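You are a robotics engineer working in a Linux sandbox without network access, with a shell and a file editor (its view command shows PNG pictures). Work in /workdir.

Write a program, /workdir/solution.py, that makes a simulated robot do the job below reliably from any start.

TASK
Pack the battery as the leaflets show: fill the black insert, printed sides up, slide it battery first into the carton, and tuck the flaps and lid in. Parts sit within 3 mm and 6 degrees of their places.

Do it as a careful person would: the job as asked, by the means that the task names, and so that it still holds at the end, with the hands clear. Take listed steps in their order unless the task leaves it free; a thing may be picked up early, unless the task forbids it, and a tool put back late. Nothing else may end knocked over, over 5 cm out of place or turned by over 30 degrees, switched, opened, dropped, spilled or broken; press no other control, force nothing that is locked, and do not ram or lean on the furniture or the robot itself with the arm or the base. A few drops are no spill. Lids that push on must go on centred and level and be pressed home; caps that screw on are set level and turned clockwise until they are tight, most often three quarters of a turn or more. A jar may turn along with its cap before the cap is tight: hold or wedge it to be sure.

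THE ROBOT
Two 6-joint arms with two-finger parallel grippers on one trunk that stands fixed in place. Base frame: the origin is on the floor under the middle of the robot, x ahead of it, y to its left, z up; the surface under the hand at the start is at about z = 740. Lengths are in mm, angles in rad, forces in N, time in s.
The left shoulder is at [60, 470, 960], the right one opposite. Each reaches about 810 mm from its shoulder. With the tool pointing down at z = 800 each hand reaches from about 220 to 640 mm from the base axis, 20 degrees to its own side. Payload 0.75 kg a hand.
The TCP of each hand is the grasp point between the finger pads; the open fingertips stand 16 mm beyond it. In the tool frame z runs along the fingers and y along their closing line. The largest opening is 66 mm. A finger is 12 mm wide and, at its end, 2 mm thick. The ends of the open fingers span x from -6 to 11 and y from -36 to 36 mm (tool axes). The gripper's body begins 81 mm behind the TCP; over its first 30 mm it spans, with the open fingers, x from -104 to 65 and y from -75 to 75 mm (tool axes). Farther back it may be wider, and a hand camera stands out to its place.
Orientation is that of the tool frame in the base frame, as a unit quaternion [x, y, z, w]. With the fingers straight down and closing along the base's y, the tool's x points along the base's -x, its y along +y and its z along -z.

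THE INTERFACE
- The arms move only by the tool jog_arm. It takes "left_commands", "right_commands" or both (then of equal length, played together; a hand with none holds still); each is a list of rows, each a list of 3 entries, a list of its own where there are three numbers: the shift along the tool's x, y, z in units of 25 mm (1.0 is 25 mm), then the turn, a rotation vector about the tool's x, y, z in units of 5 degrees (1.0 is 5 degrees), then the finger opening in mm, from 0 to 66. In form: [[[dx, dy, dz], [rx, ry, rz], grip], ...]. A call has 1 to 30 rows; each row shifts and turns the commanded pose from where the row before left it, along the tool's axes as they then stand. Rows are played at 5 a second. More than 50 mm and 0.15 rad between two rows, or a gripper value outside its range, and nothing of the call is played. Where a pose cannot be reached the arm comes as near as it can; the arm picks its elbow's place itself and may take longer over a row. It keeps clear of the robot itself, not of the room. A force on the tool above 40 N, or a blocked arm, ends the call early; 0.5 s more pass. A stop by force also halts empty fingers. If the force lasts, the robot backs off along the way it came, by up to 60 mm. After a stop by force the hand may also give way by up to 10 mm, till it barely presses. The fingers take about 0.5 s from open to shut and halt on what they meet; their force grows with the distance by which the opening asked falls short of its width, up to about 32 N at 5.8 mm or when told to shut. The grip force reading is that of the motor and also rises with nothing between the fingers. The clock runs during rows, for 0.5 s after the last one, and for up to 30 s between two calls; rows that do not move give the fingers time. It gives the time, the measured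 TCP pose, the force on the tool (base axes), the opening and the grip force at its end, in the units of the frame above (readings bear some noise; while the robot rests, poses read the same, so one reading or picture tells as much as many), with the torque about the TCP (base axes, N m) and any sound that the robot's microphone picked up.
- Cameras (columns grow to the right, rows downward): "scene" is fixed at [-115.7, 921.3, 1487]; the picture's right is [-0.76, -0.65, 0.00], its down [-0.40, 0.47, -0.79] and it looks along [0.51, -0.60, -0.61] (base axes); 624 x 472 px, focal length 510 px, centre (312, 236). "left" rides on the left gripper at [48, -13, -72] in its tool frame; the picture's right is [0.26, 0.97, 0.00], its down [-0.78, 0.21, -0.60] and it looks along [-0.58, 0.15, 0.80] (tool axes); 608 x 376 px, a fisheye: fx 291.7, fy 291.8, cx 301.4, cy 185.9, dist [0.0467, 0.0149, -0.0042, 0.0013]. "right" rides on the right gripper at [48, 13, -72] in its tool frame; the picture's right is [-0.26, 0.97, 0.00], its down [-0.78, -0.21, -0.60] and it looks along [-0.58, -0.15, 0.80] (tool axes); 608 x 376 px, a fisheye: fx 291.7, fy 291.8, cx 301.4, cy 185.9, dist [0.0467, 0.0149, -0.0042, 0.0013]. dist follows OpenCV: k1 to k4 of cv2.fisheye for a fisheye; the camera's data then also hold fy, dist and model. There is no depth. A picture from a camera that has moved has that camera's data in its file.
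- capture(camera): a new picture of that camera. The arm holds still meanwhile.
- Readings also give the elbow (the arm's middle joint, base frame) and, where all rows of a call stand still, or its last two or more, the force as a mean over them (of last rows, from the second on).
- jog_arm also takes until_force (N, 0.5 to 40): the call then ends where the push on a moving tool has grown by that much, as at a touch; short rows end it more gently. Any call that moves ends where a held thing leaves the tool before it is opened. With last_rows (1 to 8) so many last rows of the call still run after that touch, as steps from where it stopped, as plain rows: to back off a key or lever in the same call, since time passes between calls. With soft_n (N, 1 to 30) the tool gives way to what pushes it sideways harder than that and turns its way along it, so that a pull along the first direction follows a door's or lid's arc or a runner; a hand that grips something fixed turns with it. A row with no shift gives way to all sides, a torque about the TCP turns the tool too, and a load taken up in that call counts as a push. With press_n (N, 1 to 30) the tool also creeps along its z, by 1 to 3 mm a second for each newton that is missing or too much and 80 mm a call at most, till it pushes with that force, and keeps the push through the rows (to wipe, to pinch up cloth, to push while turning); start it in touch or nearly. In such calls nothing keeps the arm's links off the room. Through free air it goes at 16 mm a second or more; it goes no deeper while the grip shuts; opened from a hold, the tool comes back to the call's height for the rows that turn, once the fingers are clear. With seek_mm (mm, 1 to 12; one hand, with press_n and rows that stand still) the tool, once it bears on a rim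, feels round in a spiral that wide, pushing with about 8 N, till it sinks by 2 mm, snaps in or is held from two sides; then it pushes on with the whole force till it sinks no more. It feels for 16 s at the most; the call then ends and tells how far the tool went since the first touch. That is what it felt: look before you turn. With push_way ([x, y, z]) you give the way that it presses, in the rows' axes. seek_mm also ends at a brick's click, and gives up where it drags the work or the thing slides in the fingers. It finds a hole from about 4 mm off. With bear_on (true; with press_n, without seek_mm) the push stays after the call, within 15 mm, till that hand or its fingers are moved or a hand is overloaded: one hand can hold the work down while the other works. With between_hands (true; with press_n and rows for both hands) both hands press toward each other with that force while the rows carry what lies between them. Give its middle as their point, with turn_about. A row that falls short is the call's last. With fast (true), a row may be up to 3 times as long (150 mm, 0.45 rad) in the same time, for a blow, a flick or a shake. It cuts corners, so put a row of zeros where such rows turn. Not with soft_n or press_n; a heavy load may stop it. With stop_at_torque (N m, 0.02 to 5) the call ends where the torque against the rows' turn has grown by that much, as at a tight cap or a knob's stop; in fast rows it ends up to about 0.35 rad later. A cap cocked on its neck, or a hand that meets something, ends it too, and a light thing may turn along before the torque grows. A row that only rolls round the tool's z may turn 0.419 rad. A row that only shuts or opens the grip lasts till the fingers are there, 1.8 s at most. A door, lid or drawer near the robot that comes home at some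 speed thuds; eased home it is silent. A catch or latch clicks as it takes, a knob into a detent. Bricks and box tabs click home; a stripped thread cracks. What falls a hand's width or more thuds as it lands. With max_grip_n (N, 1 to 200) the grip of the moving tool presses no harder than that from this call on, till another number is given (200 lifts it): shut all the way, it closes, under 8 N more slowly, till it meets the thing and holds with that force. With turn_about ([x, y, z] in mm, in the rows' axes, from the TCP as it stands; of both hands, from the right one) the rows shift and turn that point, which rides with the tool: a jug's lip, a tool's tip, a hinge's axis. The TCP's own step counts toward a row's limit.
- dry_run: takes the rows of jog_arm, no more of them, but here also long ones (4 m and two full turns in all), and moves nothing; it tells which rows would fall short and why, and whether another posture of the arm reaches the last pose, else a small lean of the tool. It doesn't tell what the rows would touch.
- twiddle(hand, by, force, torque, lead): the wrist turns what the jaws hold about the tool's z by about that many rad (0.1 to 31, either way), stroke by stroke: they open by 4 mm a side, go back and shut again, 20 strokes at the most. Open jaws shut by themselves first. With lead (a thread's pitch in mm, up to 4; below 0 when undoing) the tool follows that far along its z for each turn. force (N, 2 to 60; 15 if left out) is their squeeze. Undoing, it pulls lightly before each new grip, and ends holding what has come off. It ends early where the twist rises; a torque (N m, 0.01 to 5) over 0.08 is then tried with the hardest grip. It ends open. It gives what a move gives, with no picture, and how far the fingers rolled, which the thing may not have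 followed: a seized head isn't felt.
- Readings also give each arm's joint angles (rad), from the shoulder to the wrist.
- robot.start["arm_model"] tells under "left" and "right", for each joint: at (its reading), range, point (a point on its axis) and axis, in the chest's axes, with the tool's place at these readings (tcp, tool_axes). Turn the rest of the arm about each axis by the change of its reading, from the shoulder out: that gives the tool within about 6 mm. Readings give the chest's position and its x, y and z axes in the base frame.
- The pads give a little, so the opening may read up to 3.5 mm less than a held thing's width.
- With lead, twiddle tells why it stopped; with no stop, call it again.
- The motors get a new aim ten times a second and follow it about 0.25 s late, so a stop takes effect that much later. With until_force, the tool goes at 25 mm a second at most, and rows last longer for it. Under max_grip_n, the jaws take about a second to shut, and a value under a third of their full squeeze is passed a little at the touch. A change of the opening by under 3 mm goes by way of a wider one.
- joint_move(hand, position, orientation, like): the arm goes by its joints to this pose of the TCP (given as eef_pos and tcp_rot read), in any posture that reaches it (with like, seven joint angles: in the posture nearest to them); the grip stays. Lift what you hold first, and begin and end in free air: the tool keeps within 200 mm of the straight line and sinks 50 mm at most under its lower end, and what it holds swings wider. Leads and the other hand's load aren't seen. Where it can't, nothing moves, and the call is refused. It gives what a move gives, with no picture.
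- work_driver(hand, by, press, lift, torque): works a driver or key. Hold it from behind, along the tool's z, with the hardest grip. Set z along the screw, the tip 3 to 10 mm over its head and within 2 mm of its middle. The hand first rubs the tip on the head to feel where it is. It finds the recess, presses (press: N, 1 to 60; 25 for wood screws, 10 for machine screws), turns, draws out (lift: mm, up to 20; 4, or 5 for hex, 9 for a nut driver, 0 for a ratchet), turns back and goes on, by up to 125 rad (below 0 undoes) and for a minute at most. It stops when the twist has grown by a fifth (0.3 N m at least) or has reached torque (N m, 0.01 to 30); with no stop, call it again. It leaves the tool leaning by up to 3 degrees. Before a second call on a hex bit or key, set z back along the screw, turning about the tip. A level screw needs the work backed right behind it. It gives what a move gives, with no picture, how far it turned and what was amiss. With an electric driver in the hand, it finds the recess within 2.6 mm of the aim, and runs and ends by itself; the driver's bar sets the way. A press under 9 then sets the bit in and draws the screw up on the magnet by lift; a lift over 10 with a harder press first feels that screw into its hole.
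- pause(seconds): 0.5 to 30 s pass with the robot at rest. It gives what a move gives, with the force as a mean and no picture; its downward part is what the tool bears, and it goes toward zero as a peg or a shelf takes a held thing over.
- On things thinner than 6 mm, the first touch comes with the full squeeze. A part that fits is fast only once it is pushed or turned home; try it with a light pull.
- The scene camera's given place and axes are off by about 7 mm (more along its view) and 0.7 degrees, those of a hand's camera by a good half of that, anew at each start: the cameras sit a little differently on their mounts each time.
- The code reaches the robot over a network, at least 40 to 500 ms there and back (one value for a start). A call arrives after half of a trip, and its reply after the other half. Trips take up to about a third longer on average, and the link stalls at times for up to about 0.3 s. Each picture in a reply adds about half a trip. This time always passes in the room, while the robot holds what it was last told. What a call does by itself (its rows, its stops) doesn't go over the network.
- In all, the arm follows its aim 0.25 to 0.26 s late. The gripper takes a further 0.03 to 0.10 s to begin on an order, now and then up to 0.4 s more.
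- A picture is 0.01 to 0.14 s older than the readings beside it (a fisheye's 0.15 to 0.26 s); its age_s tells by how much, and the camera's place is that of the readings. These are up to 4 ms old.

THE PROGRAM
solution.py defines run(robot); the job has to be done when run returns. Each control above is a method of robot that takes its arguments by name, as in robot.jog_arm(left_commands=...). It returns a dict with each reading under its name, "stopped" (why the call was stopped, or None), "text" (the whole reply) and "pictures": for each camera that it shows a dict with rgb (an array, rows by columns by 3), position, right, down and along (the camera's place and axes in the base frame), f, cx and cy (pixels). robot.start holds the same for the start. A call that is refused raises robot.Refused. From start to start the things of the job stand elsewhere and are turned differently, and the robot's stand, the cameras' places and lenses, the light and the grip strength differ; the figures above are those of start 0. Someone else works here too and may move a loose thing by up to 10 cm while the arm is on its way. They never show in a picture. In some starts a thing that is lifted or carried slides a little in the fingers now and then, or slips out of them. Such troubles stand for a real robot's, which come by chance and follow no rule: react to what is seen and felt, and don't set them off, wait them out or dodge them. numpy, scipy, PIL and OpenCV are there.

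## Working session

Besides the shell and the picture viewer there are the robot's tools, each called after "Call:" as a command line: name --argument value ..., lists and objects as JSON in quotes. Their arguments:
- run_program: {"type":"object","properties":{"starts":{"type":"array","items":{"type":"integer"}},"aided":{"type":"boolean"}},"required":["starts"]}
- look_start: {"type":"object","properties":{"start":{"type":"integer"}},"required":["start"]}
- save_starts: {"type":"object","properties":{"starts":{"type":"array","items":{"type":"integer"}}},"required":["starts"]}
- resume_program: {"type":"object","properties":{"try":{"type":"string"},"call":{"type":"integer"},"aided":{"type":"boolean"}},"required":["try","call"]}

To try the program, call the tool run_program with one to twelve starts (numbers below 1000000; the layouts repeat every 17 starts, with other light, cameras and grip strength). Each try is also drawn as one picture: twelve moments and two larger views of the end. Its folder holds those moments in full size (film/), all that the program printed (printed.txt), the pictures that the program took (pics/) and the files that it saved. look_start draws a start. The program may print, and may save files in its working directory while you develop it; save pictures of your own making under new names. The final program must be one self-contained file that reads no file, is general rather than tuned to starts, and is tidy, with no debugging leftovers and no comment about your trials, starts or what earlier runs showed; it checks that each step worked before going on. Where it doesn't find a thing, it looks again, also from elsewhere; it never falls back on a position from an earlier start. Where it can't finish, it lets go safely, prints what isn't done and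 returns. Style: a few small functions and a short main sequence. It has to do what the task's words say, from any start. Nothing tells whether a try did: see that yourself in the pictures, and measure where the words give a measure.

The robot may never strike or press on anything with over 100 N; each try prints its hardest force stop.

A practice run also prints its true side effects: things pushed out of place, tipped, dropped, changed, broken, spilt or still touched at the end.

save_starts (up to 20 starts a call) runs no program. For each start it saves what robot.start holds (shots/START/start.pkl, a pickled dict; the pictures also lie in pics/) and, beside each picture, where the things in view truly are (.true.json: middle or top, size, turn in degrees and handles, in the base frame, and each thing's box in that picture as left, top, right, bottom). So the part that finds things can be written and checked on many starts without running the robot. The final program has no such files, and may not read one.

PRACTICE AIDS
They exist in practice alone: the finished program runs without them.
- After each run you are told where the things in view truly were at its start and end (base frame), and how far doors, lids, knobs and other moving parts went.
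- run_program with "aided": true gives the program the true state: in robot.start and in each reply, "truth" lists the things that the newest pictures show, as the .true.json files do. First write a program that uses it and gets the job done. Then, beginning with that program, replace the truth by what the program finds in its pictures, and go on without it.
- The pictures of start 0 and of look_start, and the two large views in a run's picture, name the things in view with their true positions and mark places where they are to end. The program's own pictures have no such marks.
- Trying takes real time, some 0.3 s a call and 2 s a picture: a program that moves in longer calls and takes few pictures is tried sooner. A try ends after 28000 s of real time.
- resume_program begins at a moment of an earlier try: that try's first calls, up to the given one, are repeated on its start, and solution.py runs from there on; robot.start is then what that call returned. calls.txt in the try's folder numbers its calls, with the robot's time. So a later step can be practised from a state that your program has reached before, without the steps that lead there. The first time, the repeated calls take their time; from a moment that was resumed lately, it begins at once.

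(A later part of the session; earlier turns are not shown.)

```bash
cd /workdir; ls; wc -l src/*.py dev/*.py; cat src/a_core.py src/b_arm.py
```

```text
build.py
dev
fake.py
fit_fing.py
fit_fing2.py
fit_ins.py
fit_ins0.py
fit_sag.py
kinerr.py
mont.py
noise.py
notes.py
off.py
pics
rect0.py
runs
shots
show.py
showfit.py
solution.py
src
start0
summ.py
t1.py
t10.py
t11.py
t12.py
t13.py
t2.py
t3.py
t4.py
t5.py
t6.py
t7.py
t8.py
t9.py
tools.py
v
  107 src/a_core.py
  107 src/b_arm.py
   93 src/c_shapes.py
  179 src/d_vision.py
   50 src/e_grips.py
  147 src/f_cell.py
  111 src/g_job.py
   35 dev/base0.py
   31 dev/base1.py
  101 dev/dbg.py
   21 dev/e1.py
   29 dev/e2.py
   21 dev/e3.py
   17 dev/e4.py
   71 dev/edge0.py
   21 dev/kin.py
   25 dev/x1.py
   28 dev/x2.py
   11 dev/x3.py
   12 dev/x4.py
   17 dev/x5.py
   10 dev/y1.py
   18 dev/y2.py
 1262 total
"""Packs a phone battery: fills the insert, slides it into the carton and shuts the carton.

Poses are 4x4 matrices in mm; their angles are in degrees, the joints' in rad. A hand's frame
lies midway between its fingertips, with z up along the fingers, y along their closing line
and the camera on the -x side. A thing's frame lies in the middle of its underside.
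"""
import itertools

import cv2
import numpy as np
from numpy.linalg import inv, norm
from scipy.spatial.transform import Rotation


class Trouble(Exception):
    """A step that could not be done."""


# ---------------------------------------------------------------- poses

def pose(x=0, y=0, z=0, roll=0, pitch=0, yaw=0):
    T = np.eye(4)
    T[:3, :3] = Rotation.from_euler("xyz", [roll, pitch, yaw], degrees=True).as_matrix()
    T[:3, 3] = x, y, z
    return T


def motion(twist):
    """The pose of a shift and a rotation vector."""
    T = np.eye(4)
    T[:3, :3] = Rotation.from_rotvec(twist[3:], degrees=True).as_matrix()
    T[:3, 3] = twist[:3]
    return T


def between(A, B):
    """The shift and rotation vector that lead from pose A to pose B, in A's axes."""
    T = inv(A) @ B
    return np.r_[T[:3, 3], Rotation.from_matrix(T[:3, :3]).as_rotvec(degrees=True)]


def apply(T, points):
    return np.asarray(points, float) @ T[:3, :3].T + T[:3, 3]


def heading(T):
    return np.degrees(np.arctan2(T[1, 0], T[0, 0]))


def up(T, height):
    return pose(z=height) @ T


# ---------------------------------------------------------------- the arms' geometry

SIDE = {"left": 1, "right": -1}
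UPPER_ARM, FOREARM = np.array([59.55, 0, 300]), 300
JOINTS = [((0, 0, 0), 2), ((0, 0, 0), 1), (UPPER_ARM, 1), ((FOREARM, 0, 0), 0), ((0, 0, 0), 1), ((0, 0, 0), 0)]
LOWEST, HIGHEST = np.array([[-2.9, -1.7, -1.15, -2.9, .12, -3], [2.9, 1.18, 1.48, 2.9, 2.16, 3]])
TIPS = pose(215.8, 0, -3.1, pitch=-90)      # the hand's frame, from the wrist
TCP = pose(3.1, 0, 16, pitch=180)           # the robot's tool frame, from the hand's


def shoulder(side):
    return pose(60, 470 * SIDE[side], 960)


def links(side, q):
    """The frames of the six joints and, last, of the hand."""
    frames = [shoulder(side)]
    for (place, axis), angle in zip(JOINTS, q):
        frames.append(frames[-1] @ motion(np.r_[place, np.eye(3)[axis] * np.degrees(angle)]))
    return frames[1:] + [frames[-1] @ TIPS]


def joints(side, hand):
    """The joint angles of a hand pose; beyond reach the arm is stretched toward it."""
    wrist = inv(shoulder(side)) @ hand @ inv(TIPS)
    x, y, z = wrist[:3, 3]
    waist, out, span, upper = np.arctan2(y, x), np.hypot(x, y), norm([x, y, z]), norm(UPPER_ARM)
    rise = np.arctan2(z, out) + np.arccos(min((upper**2 + span**2 - FOREARM**2) / (2 * upper * span), 1))
    lift = np.arctan2(UPPER_ARM[2], UPPER_ARM[0]) - rise
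    droop = -np.arctan2(z - upper * np.sin(rise), out - upper * np.cos(rise))
    M = Rotation.from_euler("ZY", [waist, droop]).as_matrix().T @ wrist[:3, :3]
    return np.array([waist, lift, droop - lift, np.arctan2(M[1, 0], -M[2, 0]),
                     np.arccos(np.clip(M[0, 0], -1, 1)), np.arctan2(M[0, 1], M[0, 2])])


def jacobian(side, q, frame):
    """How a frame that rides on the hand moves, in its own axes, for each joint."""
    columns = []
    for link, (_, axis) in zip(links(side, q), JOINTS):
        seen = inv(frame) @ link
        columns.append(np.r_[np.cross(seen[:3, 3], seen[:3, axis]), np.degrees(seen[:3, axis])])
    return np.array(columns).T


def sag_and_friction(side, q):
    """How far each joint's aim must lead it to bear the arm's weight, and to get it moving."""
    frames = links(side, q)
    lever = np.array([[np.cross(link[:3, axis], frames[k][:3, 3] - link[:3, 3])[2] for k in (2, 3, 6)]
                      for link, (_, axis) in zip(frames, JOINTS)])
    weight = np.array([[0, 0, 0], [.014, .027, .011], [0, .008, .0245], [0, 0, .022], [0, 0, .022], [0, 0, 0]])
    sag = (lever * weight).sum(1)
    return sag / 1000, np.array([4.5, 1.6 + .53 * abs(sag[1]), 5.8, .5, .5, 3.5]) / 1000


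# ---------------------------------------------------------------- moving

class Arm:
    """One arm. Its joints read off by `offsets`, which the pictures correct as the job goes on."""

    def __init__(self, robot, side):
        self.robot, self.side, s = robot, side, SIDE[side]
        self.offsets = np.zeros(6)
        self.trim = np.zeros((2, 6))
        self.camera = TCP @ pose(48, -12.8 * s, -71.8)
        self.camera[:3, :3] = TCP[:3, :3] @ Rotation.from_matrix(np.transpose(
            [[.2562 * s, .9666, 0], [-.7755, .2056 * s, -.5968], [-.577, .1527 * s, .8024]])).as_matrix()
        self.camera_doubt = np.diag([3, 3, 4, .25, .25, .25]) ** 2
        self.grip, self.load, self.travel, self.calibrated = 66, None, 0, side == "left"
        self.read(robot.start)
        self.aim = self.q

    def read(self, reply):
        s = SIDE[self.side]
        angles = np.array(reply[self.side + "_joint angles"])[[0, 1, 3, 4, 5, 6]]
        self.q = angles * [-s, 1, 1, -s, 1, -s] - [0, 0, np.pi / 2, 0, 0, 0]
        self.width = reply[self.side + "_gripper_width"]

    def correct(self, change):
        self.offsets = self.offsets + change

    @property
    def pose(self):
        return links(self.side, self.q + self.offsets)[-1]

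    def solve(self, target):
        return joints(self.side, target) - self.offsets

    def slack(self, *targets):
        """How far the joints stay from their ends at these poses; below zero one is out of reach."""
        q = np.array([self.solve(target) for target in targets])
        return np.minimum(q - LOWEST, HIGHEST - q).min()

    def jump(self, target):
        """Go through free air by the joints; this also sets the robot's aim to a known pose."""
        self.aim = self.solve(target)
        tool = links(self.side, self.aim)[-1] @ TCP
        self.travel += norm(between(self.pose, target)[:3])
        self.read(self.robot.joint_move(hand=self.side, position=tool[:3, 3].tolist(),
                                        orientation=Rotation.from_matrix(tool[:3, :3]).as_quat().tolist()))

    def send(self, aims, **options):
        """Play joint aims as rows, with more rows where a step is too long."""
        tools = [links(self.side, self.aim)[-1] @ TCP]
        for aim in aims:
            size = norm(between(tools[-1], links(self.side, aim)[-1] @ TCP) / [40, 40, 40, 7.5, 7.5, 7.5])
            tools += [links(self.side, q)[-1] @ TCP for q in np.linspace(self.aim, aim, 2 + int(size))[1:]]
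            self.aim = aim
        steps = [between(a, b) for a, b in zip(tools, tools[1:])]
        rows = [[(step[:3] / 25).tolist(), (step[3:] / 5).tolist(), self.grip] for step in steps]
        for chunk in np.array_split(np.arange(len(rows)), 1 + (len(rows) - 1) // 30):
            reply = self.robot.jog_arm(**{self.side + "_commands": [rows[i] for i in chunk]}, **options)
            self.read(reply)
            if reply["stopped"] or "out of reach" in reply["text"]:
                self.aim = self.q
                raise Trouble("the arm was stopped: %s" % (reply["stopped"] or "out of reach"))

    def follow(self, path, free=True):
        """Go through joint readings, each joint led by its sag and friction, and end at ease."""
        aims, at, way = [], self.q, np.zeros(6)
        for q in path:
            way = np.where(abs(q - at) > 6e-4, np.sign(q - at), way)
            at = np.where(abs(q - at) > 6e-4, q, at)
            sag, friction = sag_and_friction(self.side, q)
            aims.append(q + sag + self.trim[0] + way * (friction + self.trim[1]))
        self.send(aims + 2 * aims[-1:] + [q + sag + self.trim[0]])
        miss = np.clip(path[-1] - self.q, -.01, .01) * free
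        self.trim += [.2 * miss * abs(way), .04 * miss * way]

    def move(self, *targets, step=25, free=True):
        """Move the fingertips in straight lines, by about `step` mm a row."""
        if self.slack(*targets) < -.02:
            raise Trouble("a place is out of the arm's reach")
        path, start = [self.q], self.pose
        for target in targets:
            first, last = path[-1] + self.offsets, joints(self.side, target)
            length = max(norm(between(start, target)[:3]), 220 * abs(last - first).max())
            for share in .5 - .5 * np.cos(np.linspace(0, np.pi, 2 + int(1.4 * length / step))[1:]):
                hand = links(self.side, first + share * (last - first))[-1]
                hand[:3, 3] = start[:3, 3] + share * (target - start)[:3, 3]
                path.append(self.solve(hand).clip(LOWEST, HIGHEST))
            start, self.travel = target, self.travel + length
        self.follow(path[1:], free)

    def settle(self, target, within=.3):
        """Bring the fingertips to a place: to its height with the whole arm, the rest of the way with the wrist."""
        for _ in range(8):
            if (abs(target - self.pose)[:3, 3] < [2, 2, .6]).all() and norm(between(target, self.pose)[3:]) < .8:
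                break
            self.follow([self.solve(target)])
        for _ in range(5):
            miss = (target - self.pose)[:2, 3]
            if abs(miss).max() < within or norm(miss) > 4:
                break
            sway = (self.pose[:3, :3] @ jacobian(self.side, self.q, self.pose)[:3])[:2, 3:5]
            self.send([self.aim + np.r_[0, 0, 0, np.linalg.solve(sway, miss), 0]])

    def fingers(self, opening, force=200, rows=3):
        self.grip = float(np.clip(opening, 0, 66))
        self.send([self.aim] * rows, max_grip_n=force)
```

```bash
cd /workdir; cat src/c_shapes.py src/d_vision.py
```

```text
# ---------------------------------------------------------------- what the things look like

GREENER, BRIGHTER = np.array([-.5, 1, -.5]) / 45, np.ones(3) / 150
MAT, PLATE, WHITE, BLACK = (60, 135, 75), (185, 188, 188), (225, 225, 225), (35, 35, 38)


def edge(a, b, contrast, facing=(0, 0, 1), gap=3):
    """Points along an edge. To its right, the colour grows along `contrast`; it shows toward `facing`."""
    a, b = np.array(a, float), np.array(b, float)
    count = max(2, int(norm(b - a) / gap))
    return np.array([np.r_[a + share * (b - a), (b - a) / norm(b - a), contrast, facing]
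                     for share in (np.arange(count) + .5) / count])


def frame(box, z, contrast, side=0, lean=1, corner=1, gap=3):
    """The four edges of a level rectangle; they show from outside (side 1), inside (-1) or above (0)."""
    x0, x1, y0, y1 = box
    corners = np.array([[x0, y0, z], [x1, y0, z], [x1, y1, z], [x0, y1, z]], float)
    edges = []
    for a, b in zip(corners, np.roll(corners, -1, 0)):
        along = (b - a) / norm(b - a)
        facing = side * np.cross(along, [0, 0, 1]) + [0, 0, lean]
        edges.append(edge(a + corner * along, b - corner * along, contrast, facing, gap))
    return np.vstack(edges)


def outline(box, height, contrast, corner=1, gap=3):
    """A block's silhouette: its far upper and its near lower edges."""
    return np.vstack([frame(box, height, contrast, -1, 0, corner, gap), frame(box, 0, contrast, 1, 0, corner, gap)])


def within(points, box):
    return (points[:, 0] > box[0]) & (points[:, 0] < box[1]) & (points[:, 1] > box[2]) & (points[:, 1] < box[3])


class Shape:
    """A kind of thing: its size, its edges, a rough drawing to search for, and the edges that show on the insert."""

    def __init__(self, name, size, edges, drawing, marks=None):
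        self.name, self.size, self.drawing = name, np.array(size), drawing
        self.edges, self.marks = np.vstack(edges), np.vstack(marks or edges)
        self.corners = np.array(list(itertools.product((-.5, .5), (-.5, .5), (0, 1)))) * size


BOOKLET_POCKET, BATTERY_POCKET, SLOT = (20.6, 79.4, -37.7, 37.7), (-84.4, 4, -20.1, 20.1), (-53.6, -26.8, -40.8, 40.8)
RIMS = np.vstack([frame(box, 14, 3 * BRIGHTER, -1, -.2) for box in (BOOKLET_POCKET, BATTERY_POCKET, SLOT)])
INSERT = Shape("insert", (187, 100, 14),
               [outline((-93.5, 93.5, -50, 50), 14, GREENER, 8),
                RIMS[~within(RIMS, BATTERY_POCKET) & ~within(RIMS, SLOT)]],
               [((-106, 106, -62, 62), MAT), ((-93.5, 93.5, -50, 50), (60, 60, 62))])
REST = Shape("parts rest", (290, 110, 4), [frame((-145, 145, -55, 55), 4, -BRIGHTER, corner=3, gap=6)],
             [((-160, 160, -70, 70), MAT), ((-145, 145, -55, 55), PLATE)])
BARS = [(-21.3, 10.7, -9.9, -2.6), (-21.3, 10.7, 2.6, 9.9)]
STRIP = Shape("strip pack", (48, 26, 2),
              [outline((-23.8, 23.8, -12.9, 12.9), 2, GREENER, gap=2), edge((12.7, -12, 2), (12.7, 12, 2), BRIGHTER / 2, gap=2)]
              + [frame(bar, 2, -BRIGHTER / 2, gap=2) for bar in BARS],
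              [((-24, 24, -13, 13), (90, 50, 160)), ((12.7, 24, -13, 13), (225, 165, 205))] + [(bar, WHITE) for bar in BARS])
TITLE = (-19.1, 18.6, 22.8, 31.3)
BOOKLET = Shape("booklet", (56, 72, 3), [frame((-28, 28, -36, 36), 3, -2 * BRIGHTER, gap=2), frame(TITLE, 3, BRIGHTER, gap=2)],
                [((-28, 28, -36, 36), WHITE), (TITLE, (100, 100, 100)), ((-23.5, 20, -28, 19), (190, 190, 190))])
RATING, YELLOWER = (-38.4, -.2, 6.3, 14.4), np.array([1, 0, -1]) / 50
CELL, BOARD = outline((-42.5, 45, -18.2, 18.2), 4.6, BRIGHTER, gap=2), outline((0, 42.5, -17.8, 17.8), 3.4, BRIGHTER, gap=2)
PRINT = [frame((-38.3, -19.4, 6.3, 14.5), 4.6, -BRIGHTER, gap=1), frame((-16.5, -.1, 6.3, 13.8), 4.6, -BRIGHTER, gap=1),
         edge((-38, -15, 4.6), (-17, -15, 4.6), -2 * BRIGHTER, gap=1.5), edge((4, -15.2, 4.6), (19, -15.2, 4.6), -2 * BRIGHTER, gap=1.5),
         frame((30, 34, -14.7, -7.7), 4.3, -BRIGHTER / 2 - YELLOWER / 2, corner=.5, gap=.5)]
BATTERY = Shape("battery", (86, 37, 4.6), [CELL[CELL[:, 0] < 27], BOARD[BOARD[:, 0] > 29]] + [edges[::2] for edges in PRINT],
                [((-49, 49, -24, 24), PLATE), ((-43, 43, -18.5, 18.5), BLACK), (RATING, (110, 130, 150)),
                 ((30.5, 43, -15, -7.5), (150, 110, 60))], marks=PRINT)
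BARCODE, BAND, TOP = (0, 48, 72, 92.2), (-54.5, 54.5, -99, -85.2), frame((-54.5, 54.5, -99, 99), 20, [0, .01, 0], -1, 0, 3)
CARTON = Shape("carton", (109, 198, 20),
               [TOP[TOP[:, 1] > -83], frame(BARCODE, 20, -BRIGHTER, gap=1.5), frame(BAND, 20, [-.007, 0, .007], corner=8)],
               [((-70, 70, -115, 140), MAT), ((-54.5, 54.5, -99, 99), (65, 68, 75)), ((-52, 52, 102, 128), WHITE),
                (BAND, (200, 130, 45)), (BARCODE, (170, 170, 170))])


def finger_edges(width):
    """The edges of the fingers that stand out against the table, in the hand's frame."""
    edges = []
    for side in (1, -1):
        tip, heel, back, knuckle, root = (np.array(
            [[-4.8, 0, -.5], [4.8, 0, .3], [-4.8, 1.54, -.75], [-14.2, 21.6, 46], [24.8, 5.45, 56]])
            + [0, width / 2, 0]) * [1, side, 1]
        for a, b, first, last in ((tip, heel, .1, .9), (back, knuckle, .6, .03), (heel, root, .03, .8)):
            edges.append(edge(a + first * (b - a), a + last * (b - a), side * np.array([0, .02, 0]), gap=1.6))
    return np.vstack(edges)


def finger_hulls(width):
    points = np.array([[-5, 0, -1], [5, 0, 0], [-5, 1.6, -1], [-14.2, 21.6, 46], [24.8, 5.4, 56], [-14, 5, 46],
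                       [-16, 45, 41], [-21, 45, 56], [-21, 5, 56], [28, 6, 86], [3, 45, 86]]) + [0, width / 2, 0]
    return [part * [1, side, 1] for side in (1, -1) for part in (points[:6], points[3:])]


# ---------------------------------------------------------------- seeing

class View:
    """A picture of a hand's camera, with the parts that the fingers hide."""

    def __init__(self, arm, picture):
        self.arm, self.lens = arm, picture
        self.rgb = cv2.GaussianBlur(picture["rgb"].astype(np.float32), (0, 0), .7)
        self.light = cv2.GaussianBlur(picture["rgb"].astype(np.float32) ** 2.2, (0, 0), .7)
        self.clear = np.zeros(self.rgb.shape[:2], np.uint8)
        self.clear[4:-4, 4:-4] = 1

    @property
    def pose(self):
        return self.arm.pose @ self.arm.camera

    def pixels(self, T, points):
        """Where points show that are given in a frame T, which is given in the camera's."""
        points, lens = apply(T, points), self.lens
        out = np.hypot(points[..., 0], points[..., 1]) + 1e-9
        angle = np.arctan2(out, points[..., 2])
        bent = angle * np.polyval([*lens["dist"][::-1], 1], angle**2)
        return points[..., :2] * (bent / out)[..., None] * [lens["f"], lens["fy"]] + [lens["cx"], lens["cy"]]

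    def hide(self, T, corners):
        points = np.array([a + share * (b - a) for a in corners for b in corners for share in (0, .25, .5)])
        hull = cv2.convexHull(self.pixels(T, points).astype(np.int32))
        cv2.fillConvexPoly(self.clear, hull, 0)
        cv2.polylines(self.clear, [hull], True, 0, 7)

    def sample(self, image, pixels):
        pixels = pixels.astype(np.float32)
        return cv2.remap(image, pixels[..., 0], pixels[..., 1], cv2.INTER_LINEAR)

    def feel_edges(self, T, edges, radius):
        """Search across each edge point: gives its pixel, its normal, the way to the edge, and whether it shows."""
        points, along, contrast, facing = np.split(edges, 4, axis=1)
        at = self.pixels(T, points)
        normal = (self.pixels(T, points + .1 * along) - at)[:, ::-1] * [-1, 1]
        normal /= norm(normal, axis=1, keepdims=True)
        steps = np.arange(-radius - 1, radius + 1.1, .5)
        line = at[:, None] + steps[:, None] * normal[:, None]
        clear = self.sample(self.clear, line)
        slope, fine = (np.gradient((self.sample(image, line) * contrast[:, None]).sum(2), .5, axis=1) * clear
                       for image in (self.rgb, self.light))
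        best = (np.minimum(slope, .3 + .1 * slope) * (1 - .4 * (steps / radius)**2)).argmax(1)
        way, peak = steps[best], slope[np.arange(len(at)), best]
        for _ in range(3):
            weight = fine.clip(0)**2 * np.exp(-(steps - way[:, None])**2 / 3) + 1e-9
            way = weight @ steps / weight.sum(1)
        shows = (((inv(T)[:3, 3] - points) * facing).sum(1) > 0) & (clear[:, len(steps) // 2] > 0)
        return at, normal, np.where(peak > .06, way, 99), shows

    def align(self, T, edges, doubt, radius):
        """Fit a pose to the edges: gives the motion to it, how well that is known, and the edges met and shown."""
        twist = np.zeros(6)
        for radius in [*np.geomspace(radius, 2, 6).round(), 2]:
            at, normal, way, shows = self.feel_edges(T @ motion(twist), edges, radius)
            slopes = np.array([((self.pixels(T @ motion(twist + step), edges[:, :3]) - at) * normal).sum(1) * 100
                               for step in np.eye(6) / 100]).T
            step = np.zeros(6)
            for spread in np.geomspace(radius / 2, max(radius / 6, .6), 6):
                weight = shows / (1 + ((way - slopes @ step) / spread)**2)**2 / max(1, spread)**2
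                known = slopes.T @ (slopes * weight[:, None])
                step = np.linalg.solve(known + inv(doubt), slopes.T @ (weight * way) - inv(doubt) @ twist)
            twist += step
        return twist, known, (shows & (abs(way - slopes @ step) < 1)).sum(), shows.sum()

    def from_above(self, level, reach, scale):
        """The picture as it lies on the plane of a pose, and where it is clear."""
        steps = np.arange(-reach, reach + 1, scale)
        grid = np.dstack([*np.meshgrid(steps, steps), np.zeros((len(steps), len(steps)))])
        pixels = self.pixels(inv(self.pose) @ level, grid)
        return self.sample(self.rgb, pixels), self.sample(self.clear, pixels) > 0

    def candidates(self, shape, around, reach, count=4):
        """The poses within reach of a place at which the picture looks most like the shape's drawing."""
        scale = max(shape.size) / 40
        half = int(max(np.hypot(box[1], box[3]) for box, _ in shape.drawing) / scale) + 2
        span = (half + int(reach / scale)) * scale
        level = pose(*around[:3, 3] + [0, 0, shape.size[2]])
        image, clear = self.from_above(level, span, scale)
        steps = np.arange(-half, half + 1) * scale
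        grid = np.dstack([*np.meshgrid(steps, steps), np.zeros((len(steps), len(steps)))]).reshape(-1, 3)
        yaws = np.arange(0, 360, 5)
        scores = np.array([likeness(image, clear, shape, apply(pose(yaw=-yaw), grid)) for yaw in yaws])
        found = []
        for _ in range(count):
            turn, row, column = np.unravel_index(scores.argmax(), scores.shape)
            if scores[turn, row, column] > .5:
                found.append(level @ pose((column + half) * scale - span, (row + half) * scale - span,
                                          -shape.size[2], yaw=yaws[turn]))
            scores[abs((yaws - yaws[turn] + 180) % 360 - 180) < 60, max(row - 8, 0):row + 9, max(column - 8, 0):column + 9] = 0
        return found


def likeness(image, clear, shape, grid):
    """The correlation of a shape's drawing with an image at each place, over the image's clear parts."""
    drawing = np.zeros((len(grid), 4), np.float32)
    for box, colour in shape.drawing:
        drawing[within(grid, box)] = *colour, 1
    drawing = drawing.reshape(int(len(grid)**.5), -1, 4)
    paint, inside, clear = drawing[..., :3], drawing[..., 3], clear.astype(np.float32)

    def total(a, b):
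        return cv2.matchTemplate(a, b, cv2.TM_CCORR).astype(float)

    image = (image - 100) * clear[..., None]
    paint = (paint - 100) * inside[..., None]
    count = 3 * total(clear, inside) + 1
    seen, drawn = total(image.sum(2), inside), total(clear, paint.sum(2))
    spread = ((total((image**2).sum(2), inside) - seen**2 / count).clip(0) + 50 * count) * (
        (total(clear, (paint**2).sum(2)) - drawn**2 / count).clip(0) + 50 * count)
    return (total(image, paint) - seen * drawn / count) / np.sqrt(spread) * np.sqrt(count.clip(0) / (3 * inside.sum()))


class Thing:
    """A thing of the job. While a hand carries it, `pose` is its pose in that hand."""

    def __init__(self, shape, place):
        self.shape, self.pose = shape, place

    def correct(self, change):
        self.pose = self.pose @ motion(change)


class Belief:
    """A Kalman filter over the arms' joint offsets and the poses of the things that lie still."""
    LOOSE = np.diag([15, 15, .5, .15, .15, 8]) ** 2

    def __init__(self, arms):
        """At first the hands may be turned by some degrees from their readings, but shifted by little."""
        self.members, self.doubt = [], np.zeros((0, 0))
        for arm in arms:
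            usual = shoulder(arm.side) @ pose(420, 0, -150)
            shift = jacobian(arm.side, joints(arm.side, usual), usual @ TCP)[:3]
            self.forget(arm, inv(np.eye(6) / .05**2 + shift.T @ shift / 5**2))

    def rows(self, member):
        return np.eye(len(self.doubt))[6 * self.members.index(member):][:6]

    def forget(self, member, doubt=LOOSE):
        if member not in self.members:
            self.members.append(member)
            self.doubt = np.pad(self.doubt, (0, 6))
        rows = self.rows(member)
        others = np.eye(len(self.doubt)) - rows.T @ rows
        self.doubt = others @ self.doubt @ others + rows.T @ doubt @ rows

    def age(self, arm):
        """The offsets hold less well the farther the arm has gone since its last picture."""
        rows = self.rows(arm)
        self.doubt += rows.T @ rows * (.0007**2 + .0001**2 * arm.travel)
        arm.travel = 0

    def link(self, arm, thing):
        """How the thing's pose, as the arm's camera sees it, hangs on the filter's state."""
        return self.rows(thing) - jacobian(arm.side, arm.q + arm.offsets, thing.pose) @ self.rows(arm)

    def fit(self, view, shape, place, radius):
        slopes = jacobian(view.arm.side, view.arm.q + view.arm.offsets, place) @ self.rows(view.arm)
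        T = inv(view.pose) @ place
        return view.align(T, shape.edges, slopes @ self.doubt @ slopes.T + self.LOOSE, 2 + radius * 290 / norm(T[:3, 3]))

    def take_in(self, view, thing, twist, known):
        """Correct the arm and the things by a fit; a thing far from where it was expected has moved."""
        for moved in (False, True):
            link = self.link(view.arm, thing)
            noise = inv(known + 1e-4 * np.eye(6)) + np.diag([.1, .1, .15, .08, .08, .05])**2
            weight = inv(link @ self.doubt @ link.T + noise)
            if moved or twist @ weight @ twist < 25:
                break
            self.forget(thing)
        gain = self.doubt @ link.T @ weight
        self.doubt = self.doubt - gain @ link @ self.doubt
        for member, change in zip(self.members, (gain @ twist).reshape(-1, 6)):
            member.correct(change)
```

```bash
cd /workdir; cat src/e_grips.py src/f_cell.py
```

```text
# ---------------------------------------------------------------- choosing an arm and a grip

TABLE, PEDESTALS, FIXTURE = 740, 760.5, 770.5       # the heights at which things lie
PLATFORM = 188, 844                                 # the front and top of the robot's own stand, with a margin
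LEAFLETS = 72, .36                                  # how near behind the rest's middle they may stand, and their slope
HAND = np.array([(x, y * side, z) for side in (1, -1) for x, y, z in (
    (-21, 75, 81), (28, 75, 81), (-65, 30, 70), (-45, 30, 70), (60, 25, 97), (118, 25, 111), (-21, 65, 41))])


class Grip:
    """A way to hold a thing. Where it is let go, the fingertips must stay `floor` mm over its underside's place."""

    def __init__(self, hand, awkwardness, width, opening, force, floor):
        self.hand, self.awkwardness = hand, awkwardness
        self.width, self.opening, self.force, self.floor = width, opening, force, floor


def grips(middle, pitches, shifts=(0,), turns=(0, 180), awkwardness=0, **hold):
    """Grips across the y of a pose, with the hand turned round, set off along the thing or leaning."""
    return [Grip(middle @ pose(yaw=turn) @ pose(shift, 0, 4.8 * abs(np.sin(np.radians(pitch))), pitch=pitch),
                 awkwardness + abs(pitch - 6) * (.25 if pitch >= 0 else .4) + .2 * abs(shift), **hold)
            for turn in turns for shift in shifts for pitch in pitches]


LEANS = (-20, -10, 0, 10, 20, 27, 33, 38)
GRIPS = {STRIP: grips(pose(z=-1.2), LEANS, (0, 12), width=26, opening=40, force=10, floor=2.5)
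         + grips(pose(z=-1.2, yaw=90), LEANS, awkwardness=12, width=48, opening=62, force=10, floor=5.5),
         BOOKLET: grips(pose(z=-1, yaw=90), LEANS, (0, 12, 24), width=56, opening=66, force=10, floor=6),
         BATTERY: grips(pose(z=-.5), LEANS[1:5], width=37, opening=51, force=15, floor=-3),
         INSERT: grips(pose(12.2, 0, 9.2, yaw=90), LEANS[:5], (0, 10, -10), width=17, opening=33, force=200, floor=0)}
WALL_GRIPS = grips(pose(-40.2, 45.2, 6.3), LEANS[1:4], turns=(180,), width=9.6, opening=27, force=200, floor=0)
CONTENTS = [(STRIP, pose(50, 17.5, 5.5)), (STRIP, pose(50, -17.5, 5.5)),
            (BOOKLET, pose(50, 0, 8)), (BATTERY, pose(-40.2, 0, 7.9))]


def ease(arm, hand, rest):
    """How well an arm reaches a pose and the air over it, up to 15; at -inf it doesn't."""
    x, _, z = apply(hand, HAND).T
    behind = apply(inv(rest.pose) @ hand, HAND)[:, 1]
    room = np.min([np.maximum(x - PLATFORM[0], z - PLATFORM[1]), z - PEDESTALS - 8,
                   LEAFLETS[0] + LEAFLETS[1] * (z - TABLE) - behind + 5])
    slack = arm.slack(hand, up(hand, 35)) if room > 0 else 0
    return min(100 * slack, 8 + room, 15) if slack > .015 else -np.inf


def apart(a, b, gap):
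    """Whether the outlines of two things leave a gap."""
    def box(thing):
        return thing.pose[:2, 3].tolist(), (thing.shape.size[:2] + float(gap)).tolist(), heading(thing.pose)
    return cv2.rotatedRectangleIntersection(box(a), box(b))[0] == cv2.INTERSECT_NONE
# ---------------------------------------------------------------- finding, picking and placing

LOOKOUTS = (390, 430), (480, 220), (320, 200), (300, -30), (450, 0), (300, 400), (470, 480), (380, 110)
IN_HAND = np.diag([2, 2, .8, 2, 2, 2]) ** 2


class Cell:
    """The two arms and what is known of the things around them."""

    def __init__(self, robot):
        self.robot = robot
        self.left, self.right = Arm(robot, "left"), Arm(robot, "right")
        self.belief = Belief([self.left, self.right])
        self.carton = Thing(CARTON, pose(390, 430, FIXTURE))
        self.insert = Thing(INSERT, pose(300, 80, TABLE))
        self.rest = Thing(REST, pose(470, 100, TABLE))
        self.right.jump(pose(330, -430, 990))
        self.left.jump(pose(390, 430, 960, pitch=32, yaw=90))

    def look(self, arm):
        """Take a picture; open, empty fingers in it also tell where the camera sits on the hand."""
        view = View(arm, self.robot.capture(camera=arm.side)["pictures"][arm.side])
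        unsure = arm.camera_doubt[2, 2] ** .5
        if arm.load is None and arm.width > 30 and unsure > .12:
            twist, known, met, shown = view.align(inv(arm.camera), finger_edges(arm.width), arm.camera_doubt, 2 + 6 * unsure)
            if met > .7 * shown:
                arm.camera, arm.camera_doubt = inv(motion(twist)) @ arm.camera, inv(inv(arm.camera_doubt) + known)
        for hull in finger_hulls(arm.width):
            view.hide(inv(arm.camera), hull)
        self.belief.age(arm)
        return view

    def track(self, view, thing, radius=5):
        """Correct a thing's pose from a picture; tells whether the thing shows near where it was."""
        twist, known, met, shown = self.belief.fit(view, thing.shape, thing.pose, radius)
        if met < 45 or met < .7 * shown:
            return False
        self.belief.take_in(view, thing, twist, known)
        return True

    def detect(self, view, shape, around, reach):
        """The poses, best first, at which a shape shows within reach of a place."""
        found = []
        for place in view.candidates(shape, around, reach):
            twist, _, met, shown = self.belief.fit(view, shape, place, max(shape.size) / 14)
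            if met > .75 * shown and met > .35 * len(shape.edges):
                found.append((met * met / shown, place @ motion(twist * [1, 1, 0, 0, 0, 1])))
        return [place for _, place in sorted(found, key=lambda entry: -entry[0])]

    def adopt(self, view, thing, place):
        thing.pose = place
        self.belief.forget(thing)
        return self.track(view, thing, 12) and self.track(view, thing)

    def search(self, thing, wanted=lambda place: True):
        """Look for a thing from above: first where it was, then all over the table."""
        was, lean = thing.pose, pose(z=940, pitch=32, yaw=90)
        near = [(x, y) for x in range(280, 560, 20) for y in range(-100, 560, 20) if self.left.slack(pose(x, y) @ lean) > .1]
        spots = [min(near, key=lambda spot: norm(spot - was[:2, 3]))] + sorted(LOOKOUTS, key=lambda spot: norm(spot - was[:2, 3]))
        for x, y in spots:
            self.travel(self.left, pose(x, y) @ lean)
            view = self.look(self.left)
            for other in (self.carton, self.insert, self.rest):
                if other is not thing and other in self.belief.members:
                    self.track(view, other, 10)
            for place in self.detect(view, thing.shape, pose(x, y, was[2, 3]), 130 + .6 * thing.shape.size.max()):
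                if wanted(place) and self.adopt(view, thing, place):
                    return thing
        raise Trouble("the %s was not found" % thing.shape.name)

    def calibrate(self, arm):
        """Let an arm that has seen nothing yet look at the insert from two sides."""
        for lean in (pose(0, -30, 180, pitch=32, yaw=-90), pose(0, -30, 110, pitch=20, yaw=-50)):
            self.travel(arm, pose(*self.insert.pose[:3, 3]) @ lean)
            view = self.look(arm)
            for place in self.detect(view, INSERT, self.insert.pose, 120)[:1]:
                if arm.calibrated and self.track(view, self.insert, 10) or self.adopt(view, self.insert, place):
                    arm.calibrated = True

    def travel(self, arm, target, height=800):
        """Go to a pose through free air; the other arm makes room, and the hand turns where nothing is near."""
        other = self.right if arm is self.left else self.left
        if other.pose[2, 3] < 980:
            other.move(up(other.pose, max(0, 830 - other.pose[2, 3])), pose(330, 430 * SIDE[other.side], 990))
        start, turns = arm.pose, abs(arm.solve(target)[5] - arm.q[5]) > .6
        if arm.load:
            start[0, 3] += max(0, PLATFORM[0] + 4 - apply(start @ arm.load.pose, arm.load.shape.corners)[:, 0].min())
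        way = [up(T, max(0, (810 if turns else height) - T[2, 3])) for T in (start, target)]
        if turns:
            way[1:1] = [pose(np.clip(T[0, 3], 325, max(325, self.rest.pose[0, 3] - 45)) - T[0, 3]) @ T for T in way]
        arm.move(start, *way, target)

    def choose(self, ways, *places):
        """The merit of the best way to hold a thing at all these places, the arm, and the grip."""
        return max(((min(ease(arm, place @ grip.hand, self.rest) for place in places) - grip.awkwardness - 4 * (arm is self.right), arm, grip)
                    for arm in (self.left, self.right) for grip in ways), key=lambda option: option[0])

    def pick(self, thing, ways, goal):
        """Grip a thing so that it can be brought to its goal, and lift it; gives the arm and the grip."""
        merit, arm, grip = self.choose(ways, thing.pose, goal)
        if merit == -np.inf:
            raise Trouble("the %s is out of reach" % thing.shape.name)
        if not arm.calibrated:
            self.calibrate(arm)
        arm.grip = 66
        for height in (70, 25):
            self.travel(arm, up(thing.pose @ grip.hand, height), 800 if height > 50 else 0)
            if not self.track(self.look(arm), thing, height / 6):
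                raise Trouble("the %s is not where it was" % thing.shape.name)
        hand = thing.pose @ grip.hand
        arm.grip = grip.opening
        arm.move(up(hand, 10), hand, step=8)
        arm.settle(hand, .8)
        arm.fingers(grip.width - 6, grip.force, rows=6)
        self.belief.forget(thing)
        arm.load, thing.pose = thing, inv(arm.pose) @ thing.pose
        thing.pose[1, 3] = inv(grip.hand)[1, 3]
        arm.move(up(arm.pose, 14), step=8)
        self.check_hold(self.look(arm), grip)
        return arm, grip

    def check_hold(self, view, grip):
        """See how the hand holds its load, and leave the load out of the picture."""
        arm, thing = view.arm, view.arm.load
        if abs(arm.width - grip.width + 1.5) > 3.5:
            raise Trouble("the %s has slipped from the fingers" % thing.shape.name)
        for slide in (0, 5, -5, 10, -10):
            twist, _, met, shown = view.align(inv(arm.camera) @ pose(slide) @ thing.pose, thing.shape.marks, IN_HAND, 14)
            if met > max(25, .68 * shown):
                thing.pose = pose(slide) @ thing.pose @ motion(twist)
                break
        else:
            raise Trouble("the %s has turned in the fingers" % thing.shape.name)
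        view.hide(inv(arm.camera) @ thing.pose, thing.shape.corners)

    def release_pose(self, arm, grip, place):
        """The hand's pose for letting go of its load at a place."""
        tips = apply(inv(arm.load.pose), [[-4.8, 0, -.6], [4.8, 0, .3]])[:, 2].min()
        return up(place @ inv(arm.load.pose), max(.3, grip.floor + .7 - tips))

    def release(self, arm, grip, place):
        arm.fingers(grip.width + 4)
        arm.load.pose, arm.load = place, None
        arm.move(up(arm.pose, 25), step=8)
        arm.fingers(66)
```

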